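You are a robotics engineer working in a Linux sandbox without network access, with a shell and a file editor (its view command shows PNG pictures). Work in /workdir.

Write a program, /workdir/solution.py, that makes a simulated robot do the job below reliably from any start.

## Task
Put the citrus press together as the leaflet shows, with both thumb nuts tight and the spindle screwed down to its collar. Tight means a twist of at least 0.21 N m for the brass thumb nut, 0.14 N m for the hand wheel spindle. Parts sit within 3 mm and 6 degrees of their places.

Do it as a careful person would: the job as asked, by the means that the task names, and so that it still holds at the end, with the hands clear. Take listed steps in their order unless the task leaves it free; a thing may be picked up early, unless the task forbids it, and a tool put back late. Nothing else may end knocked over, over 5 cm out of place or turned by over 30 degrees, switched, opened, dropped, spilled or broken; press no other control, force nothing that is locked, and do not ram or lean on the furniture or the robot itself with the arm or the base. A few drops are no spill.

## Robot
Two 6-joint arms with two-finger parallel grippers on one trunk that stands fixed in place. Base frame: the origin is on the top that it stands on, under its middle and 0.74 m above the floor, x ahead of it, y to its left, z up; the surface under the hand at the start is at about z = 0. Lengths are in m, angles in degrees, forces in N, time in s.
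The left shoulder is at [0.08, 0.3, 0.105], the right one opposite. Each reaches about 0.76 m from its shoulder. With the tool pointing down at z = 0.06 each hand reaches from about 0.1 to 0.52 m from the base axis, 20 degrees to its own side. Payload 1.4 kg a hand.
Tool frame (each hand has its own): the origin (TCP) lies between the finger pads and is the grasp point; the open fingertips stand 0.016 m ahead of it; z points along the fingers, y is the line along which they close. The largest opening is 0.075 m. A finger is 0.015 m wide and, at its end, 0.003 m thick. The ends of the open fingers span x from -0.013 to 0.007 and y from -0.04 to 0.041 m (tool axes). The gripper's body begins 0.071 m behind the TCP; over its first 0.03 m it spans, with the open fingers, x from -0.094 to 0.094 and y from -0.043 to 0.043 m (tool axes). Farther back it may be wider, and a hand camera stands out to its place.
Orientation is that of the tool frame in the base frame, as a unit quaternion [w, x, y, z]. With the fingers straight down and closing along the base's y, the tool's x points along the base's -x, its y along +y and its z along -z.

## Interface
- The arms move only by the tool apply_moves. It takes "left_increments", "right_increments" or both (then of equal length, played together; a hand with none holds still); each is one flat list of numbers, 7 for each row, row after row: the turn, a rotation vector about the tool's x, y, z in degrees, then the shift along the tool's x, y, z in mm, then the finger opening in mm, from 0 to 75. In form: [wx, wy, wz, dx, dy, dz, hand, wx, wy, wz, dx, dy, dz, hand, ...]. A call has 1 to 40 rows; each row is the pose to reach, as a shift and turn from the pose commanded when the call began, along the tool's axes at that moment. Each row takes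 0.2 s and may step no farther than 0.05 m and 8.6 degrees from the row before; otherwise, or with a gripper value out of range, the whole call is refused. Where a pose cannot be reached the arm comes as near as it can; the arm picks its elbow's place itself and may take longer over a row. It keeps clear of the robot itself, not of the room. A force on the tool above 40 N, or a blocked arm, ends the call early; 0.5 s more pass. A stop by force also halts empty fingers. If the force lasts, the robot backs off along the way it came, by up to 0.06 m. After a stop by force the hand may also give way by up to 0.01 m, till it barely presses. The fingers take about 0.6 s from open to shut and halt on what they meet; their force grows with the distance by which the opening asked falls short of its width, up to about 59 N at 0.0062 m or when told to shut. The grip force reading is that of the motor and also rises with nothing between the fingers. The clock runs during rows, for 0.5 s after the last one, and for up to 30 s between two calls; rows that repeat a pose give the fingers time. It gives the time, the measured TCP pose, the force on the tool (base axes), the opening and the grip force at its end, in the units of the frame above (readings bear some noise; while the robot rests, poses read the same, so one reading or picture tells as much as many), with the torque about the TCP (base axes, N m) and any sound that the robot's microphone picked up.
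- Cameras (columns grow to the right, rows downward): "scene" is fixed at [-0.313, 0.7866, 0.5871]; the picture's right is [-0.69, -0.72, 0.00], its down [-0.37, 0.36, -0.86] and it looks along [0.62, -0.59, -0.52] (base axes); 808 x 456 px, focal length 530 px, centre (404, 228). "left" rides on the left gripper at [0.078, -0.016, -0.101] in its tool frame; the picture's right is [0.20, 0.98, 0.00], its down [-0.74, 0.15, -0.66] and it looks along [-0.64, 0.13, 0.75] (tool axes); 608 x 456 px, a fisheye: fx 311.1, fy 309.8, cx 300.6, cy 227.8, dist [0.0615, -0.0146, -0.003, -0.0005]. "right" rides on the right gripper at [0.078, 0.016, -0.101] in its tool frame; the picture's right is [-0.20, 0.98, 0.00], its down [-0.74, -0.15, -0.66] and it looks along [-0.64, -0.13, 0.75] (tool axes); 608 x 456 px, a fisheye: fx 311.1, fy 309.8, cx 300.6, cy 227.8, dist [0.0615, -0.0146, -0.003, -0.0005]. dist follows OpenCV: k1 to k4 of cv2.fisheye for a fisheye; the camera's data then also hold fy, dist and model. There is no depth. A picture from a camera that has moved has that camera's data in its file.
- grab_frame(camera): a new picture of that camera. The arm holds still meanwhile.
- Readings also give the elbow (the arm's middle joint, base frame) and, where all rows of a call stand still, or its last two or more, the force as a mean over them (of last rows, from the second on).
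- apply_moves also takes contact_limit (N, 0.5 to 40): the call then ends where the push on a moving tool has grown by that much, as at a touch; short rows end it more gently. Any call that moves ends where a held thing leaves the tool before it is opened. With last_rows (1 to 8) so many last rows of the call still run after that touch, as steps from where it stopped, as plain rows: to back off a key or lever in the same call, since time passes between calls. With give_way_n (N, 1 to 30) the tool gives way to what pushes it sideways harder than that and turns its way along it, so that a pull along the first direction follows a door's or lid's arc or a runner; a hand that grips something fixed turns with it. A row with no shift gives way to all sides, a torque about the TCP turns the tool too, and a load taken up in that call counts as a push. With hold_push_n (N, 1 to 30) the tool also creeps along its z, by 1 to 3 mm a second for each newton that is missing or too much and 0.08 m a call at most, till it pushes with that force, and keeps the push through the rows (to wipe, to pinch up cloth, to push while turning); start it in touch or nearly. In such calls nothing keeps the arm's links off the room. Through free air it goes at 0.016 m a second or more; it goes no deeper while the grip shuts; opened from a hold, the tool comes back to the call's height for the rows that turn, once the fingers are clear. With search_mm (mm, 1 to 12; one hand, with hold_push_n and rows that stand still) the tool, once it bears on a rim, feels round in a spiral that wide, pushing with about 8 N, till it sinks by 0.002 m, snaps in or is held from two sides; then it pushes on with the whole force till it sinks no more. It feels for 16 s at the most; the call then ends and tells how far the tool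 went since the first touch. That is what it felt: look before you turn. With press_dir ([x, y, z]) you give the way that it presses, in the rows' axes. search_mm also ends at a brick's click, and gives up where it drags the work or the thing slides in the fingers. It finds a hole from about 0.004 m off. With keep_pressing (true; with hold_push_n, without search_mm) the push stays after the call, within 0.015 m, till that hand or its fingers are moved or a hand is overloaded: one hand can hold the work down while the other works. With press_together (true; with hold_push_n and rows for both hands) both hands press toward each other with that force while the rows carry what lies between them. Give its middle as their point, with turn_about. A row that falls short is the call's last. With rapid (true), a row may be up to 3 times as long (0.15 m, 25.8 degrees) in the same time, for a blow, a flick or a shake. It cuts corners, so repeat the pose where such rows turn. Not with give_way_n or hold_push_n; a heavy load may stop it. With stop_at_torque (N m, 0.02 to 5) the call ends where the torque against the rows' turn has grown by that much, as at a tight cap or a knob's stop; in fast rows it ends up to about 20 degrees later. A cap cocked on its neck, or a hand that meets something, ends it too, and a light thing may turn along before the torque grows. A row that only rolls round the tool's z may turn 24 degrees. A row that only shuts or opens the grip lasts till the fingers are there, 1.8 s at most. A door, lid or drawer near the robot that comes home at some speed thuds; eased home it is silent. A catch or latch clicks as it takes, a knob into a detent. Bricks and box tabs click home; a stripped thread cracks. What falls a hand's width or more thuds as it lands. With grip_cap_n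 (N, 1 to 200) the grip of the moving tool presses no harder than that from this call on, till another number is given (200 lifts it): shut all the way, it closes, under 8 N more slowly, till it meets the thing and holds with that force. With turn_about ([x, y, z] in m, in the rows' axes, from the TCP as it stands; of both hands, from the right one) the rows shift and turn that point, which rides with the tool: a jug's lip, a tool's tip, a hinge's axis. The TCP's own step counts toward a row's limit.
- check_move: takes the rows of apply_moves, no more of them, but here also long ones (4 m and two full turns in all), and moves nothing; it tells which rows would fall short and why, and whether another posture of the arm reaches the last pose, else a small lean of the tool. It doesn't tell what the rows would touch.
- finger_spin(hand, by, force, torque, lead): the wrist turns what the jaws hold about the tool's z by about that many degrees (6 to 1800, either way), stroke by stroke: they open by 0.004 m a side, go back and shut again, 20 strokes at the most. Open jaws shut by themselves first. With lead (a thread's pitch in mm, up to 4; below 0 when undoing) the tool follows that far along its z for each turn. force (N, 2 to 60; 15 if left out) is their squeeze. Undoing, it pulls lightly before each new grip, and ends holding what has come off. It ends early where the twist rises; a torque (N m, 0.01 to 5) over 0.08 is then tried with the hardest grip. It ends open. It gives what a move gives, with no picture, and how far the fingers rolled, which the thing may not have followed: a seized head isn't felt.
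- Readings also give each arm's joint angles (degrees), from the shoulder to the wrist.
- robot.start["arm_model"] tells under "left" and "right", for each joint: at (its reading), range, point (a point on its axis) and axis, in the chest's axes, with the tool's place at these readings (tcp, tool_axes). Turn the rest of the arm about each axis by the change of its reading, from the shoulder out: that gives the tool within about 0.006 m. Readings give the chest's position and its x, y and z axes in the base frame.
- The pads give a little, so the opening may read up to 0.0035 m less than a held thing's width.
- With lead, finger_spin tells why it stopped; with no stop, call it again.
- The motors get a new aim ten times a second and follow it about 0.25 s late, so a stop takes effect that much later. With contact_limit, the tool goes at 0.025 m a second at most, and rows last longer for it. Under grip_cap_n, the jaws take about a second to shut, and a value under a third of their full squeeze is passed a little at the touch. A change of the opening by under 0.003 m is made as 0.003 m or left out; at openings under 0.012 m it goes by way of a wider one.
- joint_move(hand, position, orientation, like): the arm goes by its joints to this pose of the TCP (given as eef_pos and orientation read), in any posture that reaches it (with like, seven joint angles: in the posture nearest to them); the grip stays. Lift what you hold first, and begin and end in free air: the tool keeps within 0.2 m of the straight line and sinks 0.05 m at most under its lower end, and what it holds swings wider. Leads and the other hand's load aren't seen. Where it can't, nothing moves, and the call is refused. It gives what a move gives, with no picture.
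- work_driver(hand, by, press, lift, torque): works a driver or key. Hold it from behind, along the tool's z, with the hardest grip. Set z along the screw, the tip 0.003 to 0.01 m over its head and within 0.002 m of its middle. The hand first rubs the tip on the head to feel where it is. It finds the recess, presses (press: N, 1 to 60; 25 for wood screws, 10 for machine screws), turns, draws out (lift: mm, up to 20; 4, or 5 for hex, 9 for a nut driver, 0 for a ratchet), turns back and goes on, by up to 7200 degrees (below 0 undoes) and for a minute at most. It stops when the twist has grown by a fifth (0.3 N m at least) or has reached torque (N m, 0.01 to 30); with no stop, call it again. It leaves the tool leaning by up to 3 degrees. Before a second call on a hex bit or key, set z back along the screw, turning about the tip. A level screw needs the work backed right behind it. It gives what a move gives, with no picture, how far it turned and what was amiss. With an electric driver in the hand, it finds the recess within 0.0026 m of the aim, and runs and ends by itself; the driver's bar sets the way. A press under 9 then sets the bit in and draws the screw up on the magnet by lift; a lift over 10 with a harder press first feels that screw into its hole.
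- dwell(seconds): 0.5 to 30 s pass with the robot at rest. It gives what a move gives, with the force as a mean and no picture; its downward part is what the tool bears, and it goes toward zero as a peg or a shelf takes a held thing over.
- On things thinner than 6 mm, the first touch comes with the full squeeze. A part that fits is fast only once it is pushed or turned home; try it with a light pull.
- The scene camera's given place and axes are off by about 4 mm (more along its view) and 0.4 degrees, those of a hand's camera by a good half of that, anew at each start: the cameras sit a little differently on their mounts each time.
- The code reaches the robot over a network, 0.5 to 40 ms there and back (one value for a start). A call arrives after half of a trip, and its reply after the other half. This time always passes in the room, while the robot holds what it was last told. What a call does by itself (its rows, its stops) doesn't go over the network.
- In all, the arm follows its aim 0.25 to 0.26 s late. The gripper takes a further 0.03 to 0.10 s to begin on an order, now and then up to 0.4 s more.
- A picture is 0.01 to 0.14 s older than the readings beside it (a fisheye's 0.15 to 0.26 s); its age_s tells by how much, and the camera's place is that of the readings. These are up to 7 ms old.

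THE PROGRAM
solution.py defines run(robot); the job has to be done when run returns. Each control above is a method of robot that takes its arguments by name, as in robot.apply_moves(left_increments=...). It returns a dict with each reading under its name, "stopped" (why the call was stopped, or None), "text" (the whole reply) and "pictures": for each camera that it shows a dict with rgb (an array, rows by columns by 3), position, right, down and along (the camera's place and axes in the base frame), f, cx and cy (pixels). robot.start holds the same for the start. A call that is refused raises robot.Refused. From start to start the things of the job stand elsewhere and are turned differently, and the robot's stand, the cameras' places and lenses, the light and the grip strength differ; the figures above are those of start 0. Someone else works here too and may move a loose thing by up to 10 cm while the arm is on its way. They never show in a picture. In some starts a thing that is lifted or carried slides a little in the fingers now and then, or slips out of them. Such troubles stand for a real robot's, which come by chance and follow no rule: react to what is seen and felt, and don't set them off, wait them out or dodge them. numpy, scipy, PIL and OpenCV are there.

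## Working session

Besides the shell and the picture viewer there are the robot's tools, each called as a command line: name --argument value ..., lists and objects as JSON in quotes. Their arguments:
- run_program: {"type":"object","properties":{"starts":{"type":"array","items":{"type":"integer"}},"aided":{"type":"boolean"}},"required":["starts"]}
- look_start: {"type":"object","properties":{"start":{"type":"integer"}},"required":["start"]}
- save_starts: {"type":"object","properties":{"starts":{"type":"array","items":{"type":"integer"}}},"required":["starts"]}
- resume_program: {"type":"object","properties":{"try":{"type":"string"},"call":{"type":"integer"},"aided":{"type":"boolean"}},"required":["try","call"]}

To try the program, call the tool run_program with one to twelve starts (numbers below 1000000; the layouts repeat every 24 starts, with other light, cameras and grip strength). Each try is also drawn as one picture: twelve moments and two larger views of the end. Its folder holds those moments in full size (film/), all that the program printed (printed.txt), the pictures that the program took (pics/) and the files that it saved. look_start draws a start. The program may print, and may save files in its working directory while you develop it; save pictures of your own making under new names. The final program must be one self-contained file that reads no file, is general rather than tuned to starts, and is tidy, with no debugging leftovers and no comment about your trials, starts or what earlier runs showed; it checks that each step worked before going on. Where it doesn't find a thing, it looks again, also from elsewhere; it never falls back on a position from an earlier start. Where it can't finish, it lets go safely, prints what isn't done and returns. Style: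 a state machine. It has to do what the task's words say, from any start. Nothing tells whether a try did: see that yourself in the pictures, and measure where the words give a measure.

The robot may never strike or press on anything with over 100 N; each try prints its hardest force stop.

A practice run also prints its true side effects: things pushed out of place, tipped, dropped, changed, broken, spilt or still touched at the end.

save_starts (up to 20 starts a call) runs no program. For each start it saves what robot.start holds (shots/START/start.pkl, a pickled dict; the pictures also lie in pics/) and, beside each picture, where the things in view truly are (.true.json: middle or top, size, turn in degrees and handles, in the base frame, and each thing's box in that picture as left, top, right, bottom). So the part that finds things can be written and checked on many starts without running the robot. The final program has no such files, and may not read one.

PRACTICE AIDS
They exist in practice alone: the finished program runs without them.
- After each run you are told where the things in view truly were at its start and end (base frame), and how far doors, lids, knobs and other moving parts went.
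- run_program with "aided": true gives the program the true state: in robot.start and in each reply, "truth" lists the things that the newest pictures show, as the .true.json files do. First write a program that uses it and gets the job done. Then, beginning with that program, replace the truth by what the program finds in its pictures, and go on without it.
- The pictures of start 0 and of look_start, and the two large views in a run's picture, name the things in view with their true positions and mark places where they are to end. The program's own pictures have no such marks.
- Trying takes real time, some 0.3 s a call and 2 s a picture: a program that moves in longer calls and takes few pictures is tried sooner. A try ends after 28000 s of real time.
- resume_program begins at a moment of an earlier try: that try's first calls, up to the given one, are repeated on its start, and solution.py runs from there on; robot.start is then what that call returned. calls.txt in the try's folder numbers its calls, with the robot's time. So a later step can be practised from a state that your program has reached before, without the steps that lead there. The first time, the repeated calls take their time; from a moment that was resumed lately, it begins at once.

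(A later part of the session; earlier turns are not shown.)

```bash
cd /workdir; cat runs/018_start33/printed.txt | cut -c1-260 | head -40; grep -v "    see" runs/018_start33/dbg.txt | awk '/reach nut/{f=1} f' | cut -c1-220 | head -70
```

```text
The right arm finds no free way to draw in.
The left arm finds no free way to draw in.
The left arm finds no free way to draw in.
The right arm finds no free way to draw in.
reach: the left arm was stopped (stopped in row 16 (left hand): the force on the tool passed its limit at 40 N (the readings are from after the stop); the commanded pose is now the measured one)
recover: the left arm was stopped (stopped in row 6 (left hand): the force on the tool passed its limit at 40 N (the readings are from after the stop); the commanded pose is now the measured one)
recover: the left arm was stopped (left hand out of reach, approached as far as the arm can: row 1 (row 1: joint 4 at its end (1 is at the shoulder); short by 0.015 m and 2.0 degrees))
recover: the left arm was stopped (left hand out of reach, approached as far as the arm can: row 1 (row 1: joint 4 at its end (1 is at the shoulder); short by 0.015 m and 2.0 degrees))
recover: the left arm was stopped (left hand out of reach, approached as far as the arm can: row 1 (row 1: joint 4 at its end (1 is at the shoulder); short by 0.016 m and 2.0 degrees))
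recover: the left arm was stopped (left hand out of reach, approached as far as the arm can: row 1 (row 1: joint 4 at its end (1 is at the shoulder); short by 0.015 m and 2.0 degrees))
recover: the left arm was stopped (left hand out of reach, approached as far as the arm can: row 1 (row 1: joint 4 at its end (1 is at the shoulder); short by 0.015 m and 2.0 degrees))
recover: the left arm was stopped (left hand out of reach, approached as far as the arm can: row 1 (row 1: joint 4 at its end (1 is at the shoulder); short by 0.015 m and 2.0 degrees))
recover: the left arm was stopped (left hand out of reach, approached as far as the arm can: row 1 (row 1: joint 4 at its end (1 is at the shoulder); short by 0.015 m and 2.0 degrees))
recover: the left arm was stopped (left hand out of reach, approached as far as the arm can: row 1 (row 1: joint 4 at its end (1 is at the shoulder); short by 0.015 m and 2.0 degrees))
recover: the left arm was stopped (left hand out of reach, approached as far as the arm can: row 1 (row 1: joint 4 at its end (1 is at the shoulder); short by 0.015 m and 2.0 degrees))
recover: the left arm was stopped (left hand out of reach, approached as far as the arm can: row 1 (row 1: joint 4 at its end (1 is at the shoulder); short by 0.015 m and 2.0 degrees))
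recover: the left arm was stopped (left hand out of reach, approached as far as the arm can: row 1 (row 1: joint 4 at its end (1 is at the shoulder); short by 0.015 m and 2.0 degrees))
recover: the left arm was stopped (left hand out of reach, approached as far as the arm can: row 1 (row 1: joint 4 at its end (1 is at the shoulder); short by 0.015 m and 2.0 degrees))
recover: the left arm was stopped (left hand out of reach, approached as far as the arm can: row 1 (row 1: joint 4 at its end (1 is at the shoulder); short by 0.015 m and 2.0 degrees))
recover: the left arm was stopped (left hand out of reach, approached as far as the arm can: row 1 (row 1: joint 4 at its end (1 is at the shoulder); short by 0.015 m and 2.0 degrees))
Not done: nut, spindle
time 998 cpu 108 left ['nut', 'spindle']
[288 634s] reach nut left tilt 44 w 28  cpu 100
[295 647s] grasp cpu 100
[296 648s]   gripped nut 26.2 of 28
[297 651s] deliver cpu 100
[298 651s]   in hand True [ 0.5  0.2 -0.6 -0.4 -0.  -0.5]
[300 656s] line_up cpu 101
[301 656s]   in hand True [ 0.4  0.7 -0.6 -0.4 -0.2 -0.6]
[301 656s]   miss 1.17 sd [0.68 0.41 0.26]
[305 664s] lower cpu 104
[306 666s]   sink 8.0 radius 0 -> 7.98 [-0.35 -0.36]
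[306 666s] start_thread cpu 104
[307 668s]   push 8.93
[308 673s]   started 97.5 8.66
[308 673s] release cpu 104
[310 677s] check cpu 104
[311 677s]   sits rise 7.5 aside 0.3 tilt 0.5 [([399, 137, 243], -175.0, 0)]
[311 677s]   sits rise 7.5 aside 0.3 tilt 0.5 [([399, 137, 243], -175.0, 0)]
[311 677s] choose cpu 104
[311 677s] take_up cpu 104
[313 684s]   swing left tilt 52 105.0
[315 687s] screw cpu 105
[316 693s]   stroke 7.8 open 26.9 swung 105 Tz 0.10
[318 704s]   stroke 7.4 open 27.3 swung 105 Tz 0.05
[320 716s]   stroke 7.1 open 26.9 swung 104 Tz 0.08
[322 727s]   stroke 6.7 open 27.6 swung 105 Tz 0.07
[324 738s]   stroke 6.3 open 26.9 swung 104 Tz 0.04
[327 744s]   height 6.00 of 5.96 [([399, 137, 241], 27.0, 0)]
[328 751s]   stroke 6.0 open 27.6 swung 105 Tz 0.09
[331 763s]   stroke 5.6 open 27.3 swung 105 Tz 0.10
[333 774s]   stroke 5.3 open 26.9 swung 105 Tz -0.06
[335 786s]   stroke 4.9 open 27.6 swung 105 Tz -0.05
[337 797s]   stroke 4.6 open 26.9 swung 105 Tz 0.09
[339 802s]   height 4.15 of 4.18 [([399, 137, 240], -125.0, 0)]
[340 809s]   stroke 4.2 open 27.6 swung 105 Tz 0.01
[342 820s]   stroke 3.8 open 26.9 swung 105 Tz -0.11
[344 831s]   stroke 3.4 open 27.6 swung 105 Tz 0.07
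[346 842s]   stroke 3.1 open 27.3 swung 105 Tz -0.02
[348 854s]   stroke 2.7 open 26.9 swung 105 Tz -0.04
[350 859s]   height 2.30 of 2.33 [([399, 137, 238], 84.0, 0)]
[351 866s]   stroke 2.3 open 27.6 swung 105 Tz 0.02
[353 877s]   stroke 1.9 open 26.9 swung 105 Tz 0.10
[355 888s]   stroke 1.6 open 27.6 swung 105 Tz 0.01
[357 899s]   stroke 1.2 open 26.9 swung 104 Tz 0.08
[359 910s]   stroke 0.8 open 26.9 swung 105 Tz 0.15
[361 915s]   height 0.47 of 0.48 [([399, 137, 236], -64.0, 0)]
[362 922s]   stroke 0.5 open 27.6 swung 104 Tz 0.11
[365 934s]   stroke 0.1 open 27.6 swung 104 Tz 0.08
[367 946s]   stroke 0.0 open 27.6 swung 105 Tz 0.10
[371 953s]   height 0.53 of -0.62 [([399, 137, 236], -83.0, 0)]
[371 953s] tighten cpu 107
[375 971s]   tighten True swung 32 Tz -0.01 - 0.10 grip 60.0
[378 976s]     [([399, 137, 236], -111.0, 0)]
[380 979s]   tighten True swung 4 Tz 0.10 - 0.10 grip 60.2
[381 979s]     [([399, 137, 236], -113.0, 0)]
[382 982s] check cpu 107
[383 982s]   sits rise 0.8 aside 0.4 tilt 0.2 [([399, 137, 236], -113.0, 0)]
[383 982s]   sits rise 0.8 aside 0.4 tilt 0.2 [([399, 137, 236], -113.0, 0)]
[383 982s] choose cpu 108
[383 982s] reach nut right tilt 44 w 28  cpu 108
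[384 986s] PRINT reach: the left arm was stopped (stopped in row 16 (left hand): the force on the tool passed its limit at 40 N (the readings are from after the stop); the commanded pose is now the measured one)
[384 986s] recover cpu 108
[385 987s] PRINT recover: the left arm was stopped (stopped in row 6 (left hand): the force on the tool passed its limit at 40 N (the readings are from after the stop); the commanded pose is now the measured one)
[385 987s] recover cpu 108
[386 988s] PRINT recover: the left arm was stopped (left hand out of reach, approached as far as the arm can: row 1 (row 1: joint 4 at its end (1 is at the shoulder); short by 0.015 m and 2.0 degrees))
[386 988s] recover cpu 108
[387 989s] PRINT recover: the left arm was stopped (left hand out of reach, approached as far as the arm can: row 1 (row 1: joint 4 at its end (1 is at the shoulder); short by 0.015 m and 2.0 degrees))
[387 989s] recover cpu 108
[388 990s] PRINT recover: the left arm was stopped (left hand out of reach, approached as far as the arm can: row 1 (row 1: joint 4 at its end (1 is at the shoulder); short by 0.016 m and 2.0 degrees))
[388 990s] recover cpu 108
[389 990s] PRINT recover: the left arm was stopped (left hand out of reach, approached as far as the arm can: row 1 (row 1: joint 4 at its end (1 is at the shoulder); short by 0.015 m and 2.0 degrees))
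```

View /workdir/runs/018_start33/film.png

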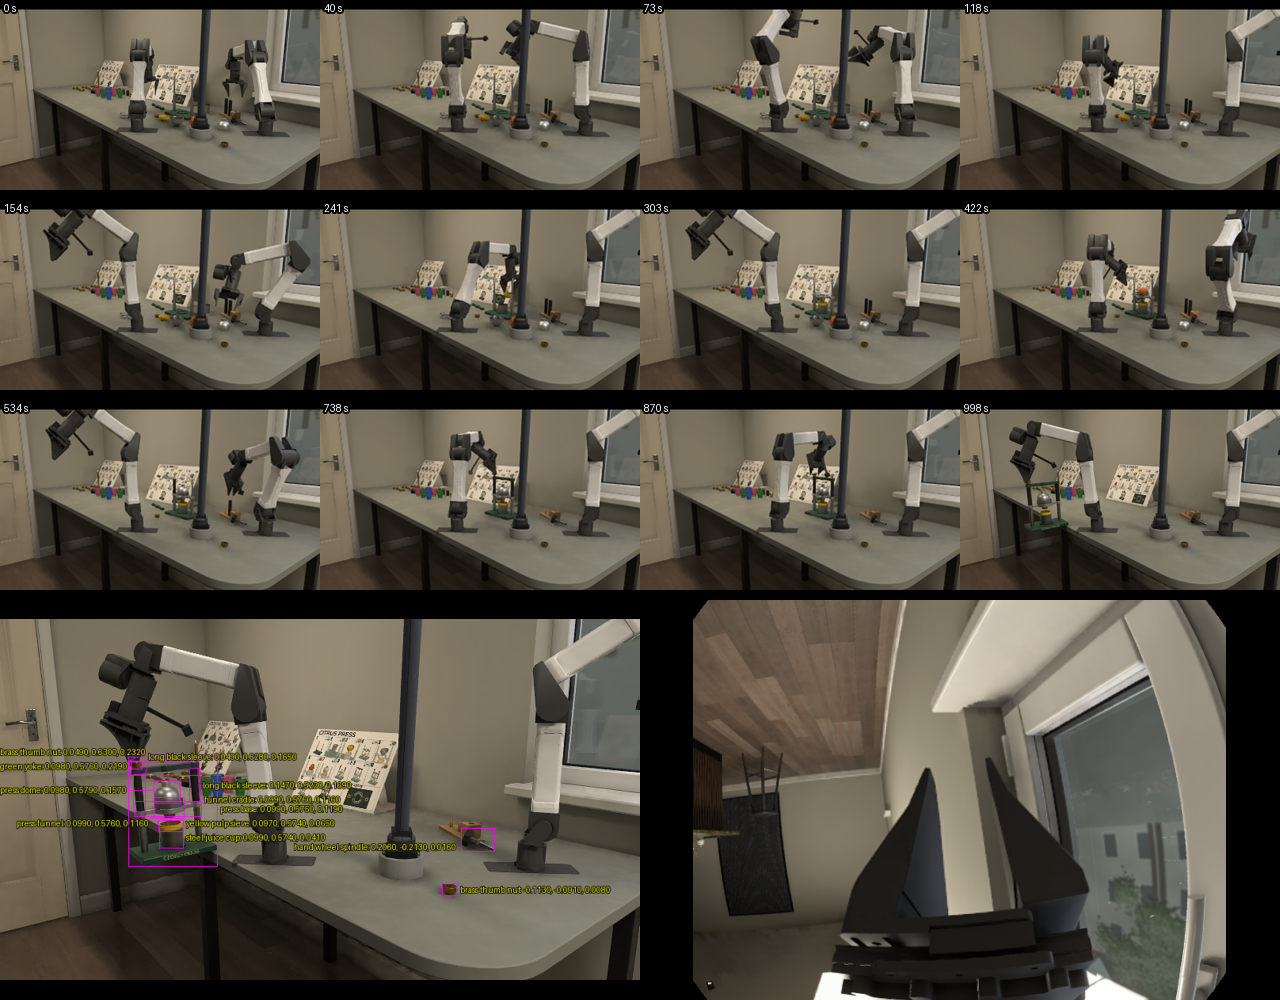

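```bash
cd /workdir; cat dev/calls.py; python3 dev/calls.py 018_start33 371 386 | cut -c1-330
```

```text
"""calls.py RUN c0 c1: brief list of calls"""
import pickle,sys,numpy as np
np.set_printoptions(precision=2,suppress=True,linewidth=200)
run,c0,c1=sys.argv[1],int(sys.argv[2]),int(sys.argv[3])
with open(f'/workdir/runs/{run}/log.pkl','rb') as f:
    while 1:
        try: e=pickle.load(f)
        except EOFError: break
        if e[0]=='call' and c0<=e[1]<=c1:
            k,r=e[3],e[4]
            if e[2]!='apply_moves': print(e[1],e[2],k);continue
            a='left' if 'left_increments' in k else 'right';R=np.reshape(k[a+'_increments'],(-1,7))
            print(e[1],a,len(R),'rows grips',R[[0,len(R)//4,-1],6],{x:y for x,y in k.items() if 'incr' not in x},'t',r['time_s'],'pos',np.array(r[a+'_eef_pos'])*1000,'open',r[a+'_opening'],r[a+'_gripper_force'],'F',r[a+'_force'],(r['stopped'] or '')[:70],[(x,r[x]) for x in r if 'sound' in x or 'reach' in x])
371 grab_frame {'camera': 'left'}
372 left 27 rows grips [49. 49. 49.] {} t 959.0 pos [404.7 147.3 234.6] open 0.0486 0.1 F [0.5, -2.1, 1.5]  []
373 left 13 rows grips [49. 49. 49.] {} t 962.2 pos [405.4 146.7 243. ] open 0.0486 0.0 F [1.3, -0.7, -0.4]  []
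374 left 3 rows grips [0. 0. 0.] {'grip_cap_n': 200} t 963.5 pos [405.3 146.5 242.9] open 0.0262 60.1 F [1.8, -0.5, 1.3]  []
375 left 27 rows grips [0. 0. 0.] {'stop_at_torque': 0.84} t 971.2 pos [406.  147.5 233.8] open 0.0262 60.0 F [-0.2, 1.2, 0.4] stopped in row 18 (left hand): the torque grew by the amount asked; th []
376 left 12 rows grips [ 0. 49. 49.] {} t 974.3 pos [404.3 146.  240.6] open 0.0493 0.0 F [-0.7, 1.4, -1.8]  []
377 left 3 rows grips [49. 49. 49.] {} t 975.6 pos [404.6 148.1 243.5] open 0.0493 0.0 F [-4.0, 5.5, -5.9]  []
378 grab_frame {'camera': 'left'}
379 left 3 rows grips [0. 0. 0.] {'grip_cap_n': 200} t 977.4 pos [404.4 146.7 243.7] open 0.0262 60.9 F [-1.4, 1.8, 0.1]  []
380 left 27 rows grips [0. 0. 0.] {'stop_at_torque': 0.84} t 979.2 pos [404.9 147.6 241.9] open 0.0262 60.2 F [-0.2, 0.7, -0.9] stopped in row 4 (left hand): the torque grew by the amount asked; the []
381 grab_frame {'camera': 'left'}
382 left 9 rows grips [0. 0. 0.] {} t 981.7 pos [404.2 146.6 245. ] open 0.0262 60.0 F [4.4, 0.9, -8.3]  []
383 grab_frame {'camera': 'left'}
384 left 22 rows grips [0. 0. 0.] {} t 985.8 pos [191.3 589.9 250. ] open 0.0262 59.8 F [-1.9, 13.0, 4.1] stopped in row 16 (left hand): the force on the tool passed its limit  []
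385 left 9 rows grips [0. 0. 0.] {} t 987.4 pos [ 71.2 604.5 243.8] open 0.0262 60.2 F [-6.8, 9.4, 3.5] stopped in row 6 (left hand): the force on the tool passed its limit a []
386 left 7 rows grips [0. 0. 0.] {} t 988.2 pos [ 71.3 604.8 243.8] open 0.0262 60.0 F [-7.1, 10.3, 1.9]  [('left hand out of reach, approached as far as the arm can', 'row 1 (row 1: joint 4 at its end (1 is at the shoulder); short by 0.015 m and 2.0 degrees)')]
```

```bash
cd /workdir; for r in 25 27; do echo == $r; grep -v "    see" runs/018_start$r/dbg.txt | awk '/reach spindle/{f=1} f' | grep -v stroke| cut -c1-220 | tail -42; done
```

```text
== 25
[618 1614s]   miss 1.32 sd [0.31 0.32 0.19]
[623 1621s] lower cpu 82
[624 1623s]   sink 33.0 radius 0 -> 31.01 [-0.29  1.46]
[624 1623s] start_thread cpu 82
[625 1624s]   push 26.29
[626 1626s]   push 20.37
[627 1627s]   push 13.26
[628 1628s]   push 10.42
[629 1634s]   started 120.0 10.5
[629 1634s] release cpu 82
[631 1638s] check cpu 82
[633 1638s]   sits rise 9.4 aside 1.2 tilt 1.6 [([434, 142, 238], 142.0, 0)]
[633 1638s]   sits rise 9.4 aside 1.2 tilt 1.6 [([434, 142, 238], 142.0, 0)]
[633 1638s] choose cpu 83
[633 1638s] take_up cpu 83
[636 1652s]   swing left tilt 76 120.0
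[639 1657s] screw cpu 83
[655 1722s]   height 6.66 of 4.53 [([434, 142, 236], -95.0, 0)]
[669 1786s]   height 3.75 of 1.66 [([434, 142, 233], 25.0, 0)]
[682 1848s]   height 0.96 of -1.25 [([434, 142, 230], 144.0, 0)]
[682 1848s] tighten cpu 85
[686 1866s]   tighten False swung 45 Tz 0.16 - 0.03 grip 21.9
[688 1869s]     [([434, 142, 230], 100.0, 0)]
[690 1878s]   tighten False swung 45 Tz 0.14 - 0.03 grip 19.4
[692 1881s]     [([434, 142, 230], 55.0, 0)]
[692 1881s] screw cpu 85
[699 1913s]   height -0.22 of -2.04 [([434, 142, 229], -99.0, 0)]
[699 1913s] tighten cpu 86
[703 1927s]   tighten True swung 4 Tz 0.04 - 0.07 grip 20.3
[705 1928s]     [([434, 142, 229], -94.0, 0)]
[707 1931s]   tighten True swung 5 Tz -0.10 - 0.07 grip 20.8
[710 1934s]     [([434, 142, 229], -94.0, 0)]
[711 1936s] check cpu 86
[712 1936s]   sits rise -0.2 aside 0.7 tilt 0.5 [([433, 139, 230], -95.0, 1)]
[712 1936s]   sits rise -0.2 aside 0.7 tilt 0.5 [([433, 139, 230], -95.0, 1)]
[712 1936s] choose cpu 86
[712 1936s] finish cpu 86
[713 1940s] PRINT finish: the left arm was stopped (stopped in row 11 (left hand): the held thing left the tool; the commanded pose is now the measured one)
[713 1940s] recover cpu 86
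[713 1940s] choose cpu 86
[713 1940s] finish cpu 86
[714 1945s] PRINT The press is put together.
== 27
[694 1788s] screw cpu 85
[702 1815s] PRINT screw: the spindle does not show on its thread
[702 1815s] recover cpu 86
[704 1819s] choose cpu 86
[704 1819s] take_up cpu 86
[707 1834s]   swing left tilt 60 105.0
[711 1840s] screw cpu 86
[719 1855s]   height -2.39 of -5.36 [([350, -66, 232], -25.0, 0)]
[719 1855s] tighten cpu 87
[724 1871s] PRINT tighten: the left arm was stopped (stopped in row 3 (left hand): the held thing left the tool; the commanded pose is now the measured one)
[724 1871s] recover cpu 87
[726 1875s] choose cpu 87
[726 1875s] take_up cpu 87
[729 1890s]   swing right tilt 52 97.5
[730 1890s] PRINT take_up: the spindle does not show on its thread
[730 1890s] recover cpu 88
[732 1894s] choose cpu 88
[732 1894s] take_up cpu 88
[735 1910s]   swing left tilt 84 105.0
[736 1910s] PRINT take_up: the spindle does not show on its thread
[736 1910s] recover cpu 89
[738 1914s] choose cpu 89
[738 1914s] take_up cpu 89
[741 1929s]   swing right tilt 76 90.0
[742 1929s] PRINT take_up: the spindle does not show on its thread
[742 1929s] recover cpu 89
[744 1932s] choose cpu 89
[744 1932s] take_up cpu 89
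[747 1947s]   swing left tilt 60 82.5
[748 1947s] PRINT take_up: the spindle does not show on its thread
[748 1947s] recover cpu 90
[750 1951s] choose cpu 90
[750 1951s] take_up cpu 90
[753 1965s]   swing right tilt 52 75.0
[760 1981s] screw cpu 91
[768 2006s]   height -14.25 of -15.37 [([350, -66, 232], 12.0, 0)]
[768 2006s] tighten cpu 91
[776 2030s] PRINT tighten: the right arm was stopped (stopped in row 1 (right hand): the held thing left the tool; the commanded pose is now the measured one)
[776 2030s] recover cpu 92
[778 2033s] choose cpu 92
[778 2033s] finish cpu 92
[779 2039s] PRINT Not done: spindle
```

```bash
cd /workdir; grep -v "    see" runs/018_start27/dbg.txt | awk '/reach spindle/{f=1} f' | cut -c1-220 | head -42;  python3 dev/calls.py 018_start27 680 726 | cut -c1-250
```

```text
[547 1402s] reach spindle right tilt 76 w 48  cpu 77
[554 1419s] grasp cpu 78
[555 1420s]   gripped spindle 48.6 of 48
[556 1424s] deliver cpu 78
[557 1424s]   in hand True [ 0.   0.  -0.4  0.  -0.1  0.2]
[559 1433s] line_up cpu 78
[561 1440s]   in hand True [ 0.1  0.1 -0.6 -0.1 -0.   0.6]
[562 1440s]   miss 3.01 sd [0.18 0.47 0.16]
[568 1447s]   in hand True [ 0.1  0.1 -0.6 -0.2 -0.   0.7]
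[569 1447s]   miss 1.23 sd [0.16 0.45 0.16]
[574 1454s] lower cpu 81
[575 1456s]   sink 33.0 radius 0 -> 32.63 [ 0.94 -0.07]
[575 1456s] start_thread cpu 81
[576 1457s]   push 26.41
[577 1458s]   push 18.34
[578 1460s]   push 10.18
[579 1461s]   push 10.23
[580 1467s]   started 120.0 10.59
[580 1467s] release cpu 81
[582 1471s] check cpu 81
[584 1471s]   sits rise 9.8 aside 1.5 tilt 1.2 [([324, -66, 238], 95.0, 0)]
[584 1471s]   sits rise 9.8 aside 1.5 tilt 1.2 [([324, -66, 238], 95.0, 0)]
[584 1471s] choose cpu 81
[584 1471s] take_up cpu 81
[587 1484s]   swing left tilt 84 127.5
[594 1494s] screw cpu 82
[595 1500s]   stroke 9.9 open 48.2 swung 127 Tz 0.01
[599 1516s]   stroke 8.8 open 48.4 swung 126 Tz -0.10
[602 1529s]   stroke 7.8 open 48.4 swung 126 Tz -0.05
[608 1547s]   stroke 6.7 open 48.4 swung 127 Tz 0.01
[610 1559s]   stroke 5.7 open 48.6 swung 126 Tz 0.01
[617 1571s]   height 6.93 of 4.59 [([324, -66, 236], -158.0, 0)]
[618 1578s]   stroke 6.9 open 48.2 swung 126 Tz -0.14
[622 1593s]   stroke 5.9 open 48.6 swung 126 Tz -0.13
[629 1612s]   stroke 4.8 open 48.8 swung 126 Tz -0.08
[636 1630s]   stroke 3.8 open 48.6 swung 126 Tz -0.05
[643 1651s]   stroke 2.7 open 48.4 swung 127 Tz -0.06
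[650 1663s]   height 4.07 of 1.62 [([324, -66, 233], -38.0, 0)]
[651 1670s]   stroke 4.1 open 48.4 swung 126 Tz 0.02
[658 1689s]   stroke 3.0 open 48.6 swung 126 Tz 0.10
[665 1708s]   stroke 2.0 open 48.4 swung 126 Tz 0.05
[672 1727s]   stroke 0.9 open 46.8 swung 120 Tz 0.27
680 left 24 rows grips [ 0. 69. 69.] {} t 1753.4 pos [325.8 -65.1 253. ] open 0.0688 0.0 F [2.0, 4.3, -2.6]  []
681 left 6 rows grips [69. 69. 69.] {} t 1755.2 pos [324.2 -62.6 258.1] open 0.0688 0.1 F [-2.2, -6.3, 2.2]  []
682 grab_frame {'camera': 'left'}
683 left 4 rows grips [69.  69.  68.8] {} t 1756.9 pos [324.2 -62.7 257.9] open 0.0688 0.2 F [-0.8, -3.4, 1.7]  []
684 left 7 rows grips [68.8 68.8 68.8] {} t 1758.9 pos [325.1 -60.5 295.4] open 0.0688 0.0 F [1.6, 9.1, -4.2]  []
685 left 31 rows grips [68.8 68.8 68.8] {} t 1765.8 pos [-53.4 606.9 364.4] open 0.0688 0.0 F [0.6, 0.6, -0.6]  []
686 right 30 rows grips [57. 57. 57.] {} t 1772.3 pos [324.6 -72.2 335.1] open 0.0566 0.0 F [1.7, -0.5, 1.2]  []
687 right 9 rows grips [57. 57. 57.] {} t 1774.7 pos [321.6 -68.8 282.5] open 0.0566 0.1 F [1.9, -0.8, 1.5]  []
688 grab_frame {'camera': 'right'}
689 right 11 rows grips [57. 69. 69.] {} t 1777.8 pos [323.2 -65.3 276.1] open 0.0686 0.3 F [-0.8, -0.5, 2.5]  []
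690 right 8 rows grips [69. 69. 69.] {} t 1779.9 pos [323.6 -65.1 276. ] open 0.0686 0.3 F [-2.3, 1.5, 1.6]  []
691 right 8 rows grips [69. 69. 69.] {} t 1782.1 pos [324.4 -64.7 275.8] open 0.0686 0.6 F [2.6, 0.5, 4.8]  []
692 right 8 rows grips [69. 69. 69.] {} t 1784.2 pos [324.8 -65.  275.4] open 0.0688 0.7 F [-2.3, 2.4, 0.8]  []
693 right 8 rows grips [69. 69. 69.] {} t 1786.3 pos [324.5 -64.6 274.9] open 0.0688 0.5 F [-2.6, 0.5, 1.4]  []
694 right 8 rows grips [69. 69. 69.] {} t 1788.5 pos [324.2 -64.1 275.1] open 0.0688 0.1 F [5.2, -2.0, 7.6]  []
695 right 23 rows grips [69.  0.  0.] {'grip_cap_n': 12.5} t 1797.6 pos [319.9 -61.1 246.4] open 0.0 41.7 F [-2.3, 6.4, 2.6]  []
696 right 22 rows grips [ 0. 69. 69.] {} t 1803.0 pos [336.6 -72.8 245. ] open 0.07 4.8 F [6.1, 2.8, 1.2]  []
697 right 9 rows grips [69. 69. 69.] {} t 1805.3 pos [336.6 -73.  245.1] open 0.0698 4.2 F [3.5, 5.9, -0.6]  []
698 right 9 rows grips [69. 69. 69.] {} t 1807.6 pos [336.4 -73.1 245.4] open 0.0698 4.5 F [9.0, 2.6, 2.6]  []
699 right 9 rows grips [69. 69. 69.] {} t 1810.0 pos [336.6 -73.1 245.4] open 0.0696 4.1 F [9.9, 0.5, 3.9]  []
700 right 9 rows grips [69. 69. 69.] {} t 1812.3 pos [336.2 -73.4 245.5] open 0.0696 2.9 F [10.8, 2.6, 1.7]  []
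701 right 9 rows grips [69. 69. 69.] {} t 1814.6 pos [336.3 -73.2 245.4] open 0.0696 3.4 F [4.8, 1.7, -2.6]  []
702 grab_frame {'camera': 'right'}
703 right 4 rows grips [69.  69.  69.6] {} t 1816.3 pos [337.1 -73.2 244.8] open 0.0696 3.3 F [3.1, 0.5, 1.5]  []
704 right 9 rows grips [69.6 69.6 69.6] {} t 1818.7 pos [338.5 -76.1 259. ] open 0.0692 1.9 F [5.4, -1.3, -2.1]  []
705 right 30 rows grips [69.6 69.6 69.6] {} t 1825.3 pos [ -38.1 -605.7  359.7] open 0.069 0.0 F [0.6, -1.5, 0.6]  []
706 left 31 rows grips [57. 57. 57.] {} t 1832.1 pos [363.8 -57.7 291.1] open 0.0588 0.0 F [0.5, 4.2, -0.3]  []
707 left 8 rows grips [57. 57. 57.] {} t 1834.2 pos [324.3 -64.7 254.2] open 0.0588 0.0 F [-0.3, 4.0, -4.0]  []
708 grab_frame {'camera': 'left'}
709 left 9 rows grips [57. 69. 69.] {} t 1837.2 pos [323.8 -61.9 266. ] open 0.0688 0.0 F [-0.3, 2.7, -2.7]  []
710 left 3 rows grips [69. 69. 69.] {} t 1838.4 pos [323.8 -62.  266.2] open 0.0688 0.1 F [0.6, 0.9, -0.1]  []
711 left 3 rows grips [69. 69. 69.] {} t 1839.5 pos [323.5 -63.3 264.1] open 0.0688 0.0 F [0.1, -4.3, 4.8]  []
712 left 21 rows grips [69.  0.  0.] {'grip_cap_n': 12.5} t 1843.8 pos [320.8 -45.2 253.3] open 0.0192 0.1 F [-1.7, 6.0, -5.2] stopped in row 7 (left hand): the held thing left the tool; the comman []
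713 left 11 rows grips [ 0. 69. 69.] {} t 1847.1 pos [325.6 -64.4 267.3] open 0.069 0.1 F [0.4, 0.9, -0.1]  []
714 left 6 rows grips [69. 69. 69.] {} t 1848.8 pos [325.8 -65.2 265.5] open 0.069 0.0 F [-0.8, -10.1, 6.7]  []
715 left 3 rows grips [69. 69. 69.] {} t 1850.0 pos [325.  -65.1 267.1] open 0.069 0.1 F [-0.6, -1.1, 1.5]  []
716 left 6 rows grips [69. 69. 69.] {} t 1851.7 pos [325.2 -64.5 256.7] open 0.069 0.0 F [0.7, -1.8, -3.7]  []
717 left 6 rows grips [69. 69. 69.] {} t 1853.4 pos [325.2 -65.8 259.1] open 0.069 0.1 F [1.4, -5.0, 2.9]  []
718 left 6 rows grips [69. 69. 69.] {} t 1855.2 pos [324.2 -66.4 262.5] open 0.069 0.1 F [0.8, -4.4, 2.8]  []
719 grab_frame {'camera': 'left'}
720 left 27 rows grips [69. 69. 69.] {} t 1861.7 pos [328.6 -56.  265.4] open 0.069 0.6 F [0.4, -0.3, -0.4]  []
721 left 13 rows grips [69. 69. 69.] {} t 1864.8 pos [324.2 -64.8 264.8] open 0.069 0.1 F [0.4, -0.4, -0.8]  []
722 left 3 rows grips [69. 69. 69.] {} t 1866.0 pos [324.5 -65.4 265.8] open 0.069 0.0 F [-0.2, -1.7, 1.3]  []
723 left 3 rows grips [69. 69. 69.] {} t 1867.1 pos [322.6 -63.6 263. ] open 0.069 0.1 F [1.4, -2.3, -0.3]  []
724 left 3 rows grips [0. 0. 0.] {'grip_cap_n': 22} t 1870.9 pos [314.7 -57.9 256. ] open 0.0 1.4 F [-0.3, 0.3, -1.0] stopped in row 3 (left hand): the held thing left the tool; the comman []
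725 left 4 rows grips [ 0.  0. 57.] {} t 1872.6 pos [314.5 -58.2 256.3] open 0.0572 0.1 F [0.1, 3.0, -3.0]  []
726 left 9 rows grips [57. 57. 57.] {} t 1875.0 pos [314.8 -58.4 304.6] open 0.0572 0.0 F [0.0, 3.3, -3.7]  []
```

View /workdir/runs/018_start27/film.png

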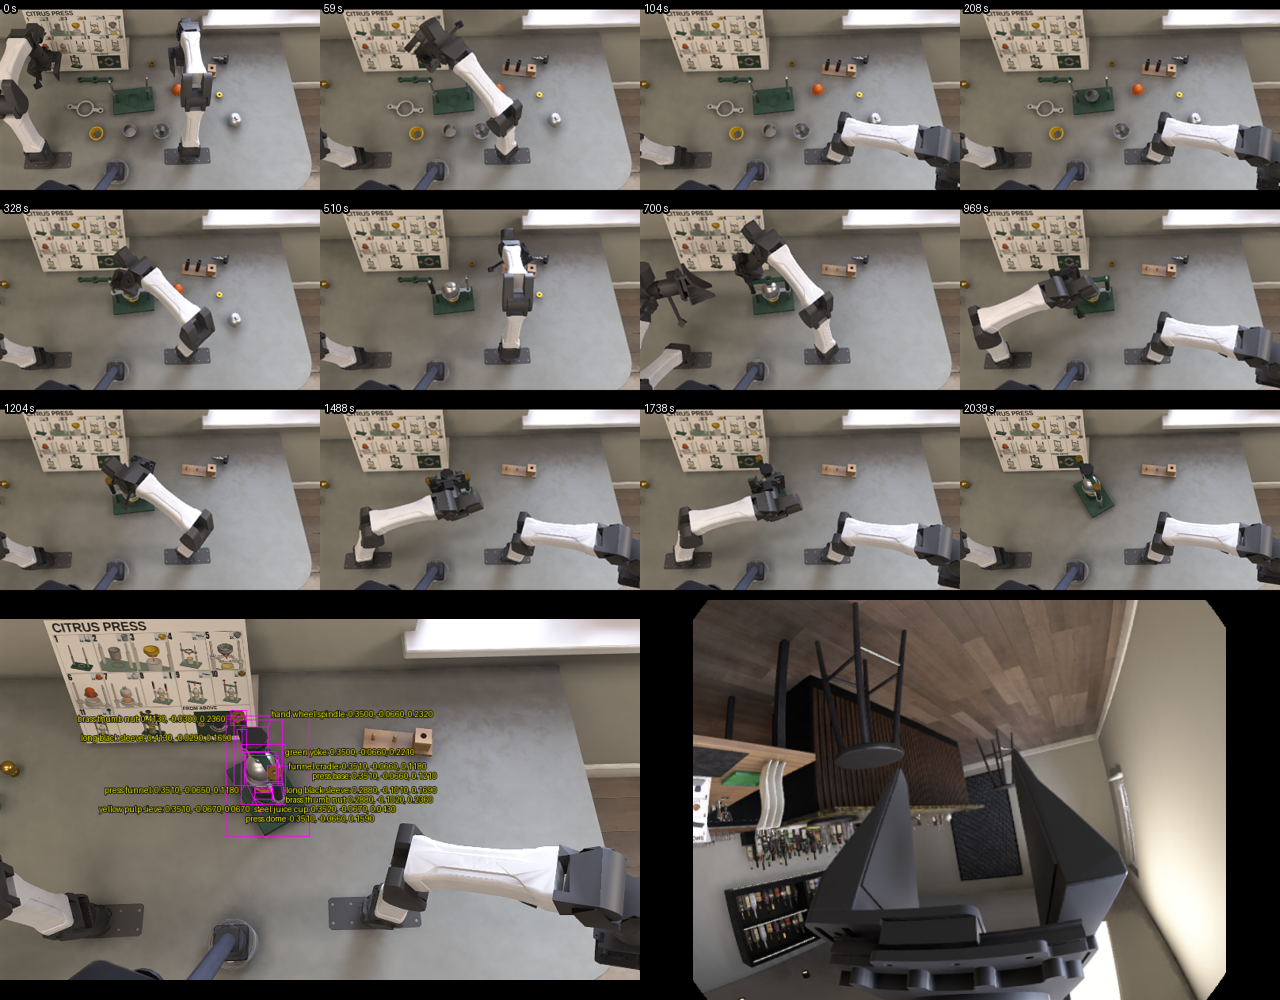

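```bash
cd /workdir; for d in runs/01[78]_*; do echo $d $(grep -v "    see" $d/dbg.txt | awk '/reach spindle/{f=1} f' | grep -E "swing|height" | sed -E 's/\[[0-9]+ [0-9]+s\]//; s/\[\(\[[-0-9]+, [-0-9]+, //; s/ +/ /g' | tr '\n' '|' | cut -c1-330); done;  python3 dev/calls.py 018_start27 586 602 | cut -c1-200; python3 dev/calls.py 018_start27 665 680 | cut -c1-250; grep -v "    see" runs/018_start27/dbg.txt | awk '/^\[672/{f=1} f' | head -8
```

```text
runs/017_start12 swing left tilt 76 112.5| height 6.81 of 4.49 236], -88.0, 0)]| height 4.09 of 2.12 233], 77.0, 0)]| height 1.61 of -0.59 231], -111.0, 0)]| height -0.17 of -1.20 229], -151.0, 0)]|
runs/017_start13 swing right tilt 76 120.0| height 6.71 of 4.39 236], -75.0, 0)]| height 4.01 of 1.71 233], 46.0, 0)]| height 1.19 of -0.99 230], 166.0, 0)]| height 0.30 of -1.81 229], -73.0, 0)]|
runs/017_start14
runs/017_start15 swing left tilt 76 120.0| height 6.67 of 4.74 236], -11.0, 0)]| height 3.86 of 1.67 233], 109.0, 0)]| height 1.16 of -1.14 230], -131.0, 0)]| height -0.07 of -1.84 229], -14.0, 0)]|
runs/017_start16 swing right tilt 84 127.5| height 6.91 of 4.35 236], -151.0, 0)]| height 3.85 of 1.60 233], -32.0, 0)]| height 1.52 of -0.40 230], -177.0, 0)]| height 0.23 of -1.67 229], -122.0, 0)]|
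runs/017_start17
runs/017_start18 swing right tilt 68 105.0| height 7.27 of 5.53 236], 63.0, 0)]| height 4.84 of 2.90 234], -102.0, 0)]| height 2.30 of 0.47 232], 93.0, 0)]| height 1.01 of -0.32 230], 138.0, 0)]| height 0.06 of -1.62 229], -95.0, 0)]|
runs/017_start19 swing right tilt 68 120.0| height 6.48 of 4.36 236], -95.0, 0)]| height 3.66 of 1.48 233], 24.0, 0)]| height 1.40 of -0.34 231], -95.0, 0)]| height -0.17 of -1.60 229], -118.0, 0)]|
runs/017_start20
runs/017_start21 swing right tilt 76 120.0| height 7.12 of 4.86 236], -139.0, 0)]| height 4.33 of 2.12 233], -19.0, 0)]| height 1.38 of -0.67 230], 101.0, 0)]| height 0.17 of -1.62 229], 163.0, 0)]|
runs/017_start22
runs/017_start23 swing right tilt 84 120.0| height 7.55 of 5.19 236], -100.0, 0)]| height 4.65 of 2.55 233], 20.0, 0)]| height 1.73 of -0.35 230], 139.0, 0)]| height 0.59 of -1.27 229], -149.0, 0)]|
runs/018_start24 swing left tilt 68 112.5| height 6.45 of 4.42 236], 107.0, 0)]| height 3.81 of 1.76 233], -79.0, 0)]| height 1.40 of -0.88 231], 93.0, 0)]| height -0.33 of -1.42 229], 53.0, 0)]|
runs/018_start25 swing left tilt 76 120.0| height 6.66 of 4.53 236], -95.0, 0)]| height 3.75 of 1.66 233], 25.0, 0)]| height 0.96 of -1.25 230], 144.0, 0)]| height -0.22 of -2.04 229], -99.0, 0)]|
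runs/018_start26
runs/018_start27 swing left tilt 84 127.5| height 6.93 of 4.59 236], -158.0, 0)]| height 4.07 of 1.62 233], -38.0, 0)]| swing right tilt 76 112.5| swing left tilt 60 105.0| height -2.39 of -5.36 232], -25.0, 0)]| swing right tilt 52 97.5| swing left tilt 84 105.0| swing right tilt 76 90.0| swing left tilt 60 82.5| swing right tilt 52 75.0| heig
runs/018_start28 swing left tilt 60 112.5| height 7.39 of 5.32 236], -35.0, 0)]| height 5.28 of 2.71 234], 126.0, 0)]| height 2.06 of 0.59 231], -76.0, 0)]| height 0.55 of -0.76 229], -50.0, 0)]|
runs/018_start29
runs/018_start30
runs/018_start31 swing right tilt 84 127.5| height 6.33 of 3.83 236], -23.0, 0)]| height 3.37 of 1.02 233], 100.0, 0)]| height 1.23 of -0.88 231], -20.0, 0)]| height -0.26 of -1.95 229], -8.0, 0)]|
runs/018_start32 swing left tilt 68 112.5| height 6.47 of 4.75 236], -30.0, 0)]| height 3.81 of 1.78 233], 128.0, 0)]| height 1.27 of -0.88 231], -73.0, 0)]| height -0.30 of -1.54 229], -75.0, 0)]|
runs/018_start33
runs/018_start34 swing left tilt 84 120.0| height 7.14 of 4.95 236], -99.0, 0)]| height 4.38 of 2.14 233], 21.0, 0)]| height 1.65 of -0.62 230], 141.0, 0)]| height 0.30 of -1.35 229], -151.0, 0)]|
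runs/018_start41 swing left tilt 76 127.5| height 6.46 of 4.14 236], -152.0, 0)]| height 3.53 of 1.15 233], -65.0, 0)]| height 0.96 of -0.72 230], 145.0, 0)]| height -0.42 of -2.23 229], -170.0, 0)]|
586 left 23 rows grips [57. 57. 57.] {} t 1482.4 pos [324.3 -60.9 326.8] open 0.057 0.1 F [1.7, 5.4, -2.8]  []
587 left 7 rows grips [57. 57. 57.] {} t 1484.4 pos [324.  -61.9 289.3] open 0.057 0.1 F [1.6, 7.8, -3.2]  []
588 grab_frame {'camera': 'left'}
589 left 11 rows grips [57. 69. 69.] {} t 1488.0 pos [322.6 -61.8 265.5] open 0.069 0.1 F [2.7, 9.2, -5.4]  []
590 left 3 rows grips [69. 69. 69.] {} t 1489.3 pos [324.4 -61.6 269. ] open 0.069 0.1 F [-2.7, -7.4, 2.9]  []
591 left 3 rows grips [69. 69. 69.] {} t 1490.4 pos [322.6 -61.1 268.3] open 0.069 0.0 F [-0.7, -0.4, 0.8]  []
592 left 3 rows grips [69. 69. 69.] {} t 1491.6 pos [323.  -60.8 270.9] open 0.069 0.0 F [-0.4, -4.1, 2.0]  []
593 left 3 rows grips [69. 69. 69.] {} t 1492.7 pos [323.2 -60.5 269.1] open 0.069 0.0 F [0.3, 4.4, -2.2]  []
594 left 3 rows grips [69. 69. 69.] {} t 1493.8 pos [324.4 -61.  267.2] open 0.069 0.0 F [-2.1, -8.8, 2.5]  []
595 left 23 rows grips [69.  0.  0.] {'grip_cap_n': 12.5} t 1500.5 pos [326.1 -55.9 263.7] open 0.0482 16.1 F [-5.5, -2.7, 0.3]  []
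596 left 23 rows grips [ 0. 69. 69.] {} t 1505.8 pos [324.2 -61.4 269.6] open 0.069 0.0 F [1.5, 3.9, -1.9]  []
597 left 3 rows grips [69. 69. 69.] {} t 1506.9 pos [324.3 -61.7 259.5] open 0.069 0.0 F [-0.9, -4.9, 0.4]  []
598 left 6 rows grips [69. 69. 69.] {} t 1508.8 pos [325.  -61.6 267.6] open 0.069 0.1 F [-1.1, 0.0, -1.1]  []
599 left 23 rows grips [69.  0.  0.] {'grip_cap_n': 12.5} t 1515.5 pos [326.6 -57.8 265.3] open 0.0484 9.2 F [0.1, -2.3, 1.3]  []
600 left 23 rows grips [ 0. 69. 69.] {} t 1521.0 pos [323.2 -64.3 261.4] open 0.0686 0.0 F [2.4, 5.2, -3.2]  []
601 left 6 rows grips [69. 69. 69.] {} t 1522.7 pos [323.7 -61.7 265.5] open 0.0686 0.0 F [-0.2, 1.3, -1.3]  []
602 left 24 rows grips [69.  0.  0.] {'grip_cap_n': 8.0} t 1529.4 pos [327.2 -55.1 262.9] open 0.0484 6.6 F [-2.7, -1.3, -0.7]  []
665 left 24 rows grips [69.  0.  0.] {'grip_cap_n': 8.0} t 1707.9 pos [327.2 -55.6 254.7] open 0.0484 5.7 F [-2.5, -1.5, -0.8]  []
666 left 23 rows grips [ 0. 69. 69.] {} t 1713.2 pos [323.6 -64.  261.7] open 0.0694 0.1 F [1.0, -1.1, 1.4]  []
667 left 3 rows grips [69. 69. 69.] {} t 1714.4 pos [324.5 -60.9 253.1] open 0.0694 0.1 F [0.7, 2.1, -2.9]  []
668 left 6 rows grips [69. 69. 69.] {} t 1716.1 pos [322.8 -59.4 260.1] open 0.0694 0.0 F [-0.1, -2.3, 0.6]  []
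669 left 3 rows grips [69. 69. 69.] {} t 1717.2 pos [323.  -59.7 257.3] open 0.0694 0.0 F [1.9, 5.2, -1.3]  []
670 left 3 rows grips [69. 69. 69.] {} t 1718.4 pos [322.9 -60.  260.2] open 0.0694 0.0 F [-0.4, -1.6, 0.8]  []
671 left 3 rows grips [69. 69. 69.] {} t 1719.5 pos [323.7 -60.6 250.4] open 0.0694 0.0 F [-0.4, -0.2, -1.6]  []
672 left 24 rows grips [69.  0.  0.] {'grip_cap_n': 8.0} t 1726.8 pos [352.9 -50.1 243.6] open 0.0468 5.3 F [3.6, 1.8, -0.2]  []
673 left 25 rows grips [ 0. 69. 69.] {} t 1732.5 pos [323.4 -60.9 258. ] open 0.0688 0.0 F [1.8, 3.0, -1.6]  []
674 left 3 rows grips [69. 69. 69.] {} t 1733.6 pos [324.6 -59.5 256.3] open 0.0688 0.0 F [2.6, 6.9, -2.4]  []
675 left 3 rows grips [69. 69. 69.] {} t 1734.8 pos [323.8 -62.9 253.9] open 0.0688 0.0 F [-0.7, -5.3, 2.7]  []
676 left 3 rows grips [69. 69. 69.] {} t 1735.9 pos [324.2 -61.9 255.8] open 0.0688 0.1 F [-0.8, -1.9, 0.1]  []
677 left 3 rows grips [69. 69. 69.] {} t 1737.2 pos [322.8 -61.  259.3] open 0.0688 0.1 F [1.3, -0.8, 1.2]  []
678 left 3 rows grips [69. 69. 69.] {} t 1738.4 pos [322.1 -59.9 260.2] open 0.0688 0.1 F [2.2, 7.5, -2.6]  []
679 left 23 rows grips [69.  0.  0.] {'grip_cap_n': 8.0} t 1747.7 pos [318.8 -52.1 259.5] open 0.0 29.0 F [-5.3, 3.4, -2.5]  []
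680 left 24 rows grips [ 0. 69. 69.] {} t 1753.4 pos [325.8 -65.1 253. ] open 0.0688 0.0 F [2.0, 4.3, -2.6]  []
[672 1727s]   stroke 0.9 open 46.8 swung 120 Tz 0.27
[679 1748s]   stroke 0.0 open 0.0 swung 128 Tz 0.17
[682 1755s] PRINT screw: the spindle does not show on its thread
[682 1755s] recover cpu 85
[684 1759s] choose cpu 85
[684 1759s] take_up cpu 85
[687 1775s]   swing right tilt 76 112.5
[694 1788s] screw cpu 85
```

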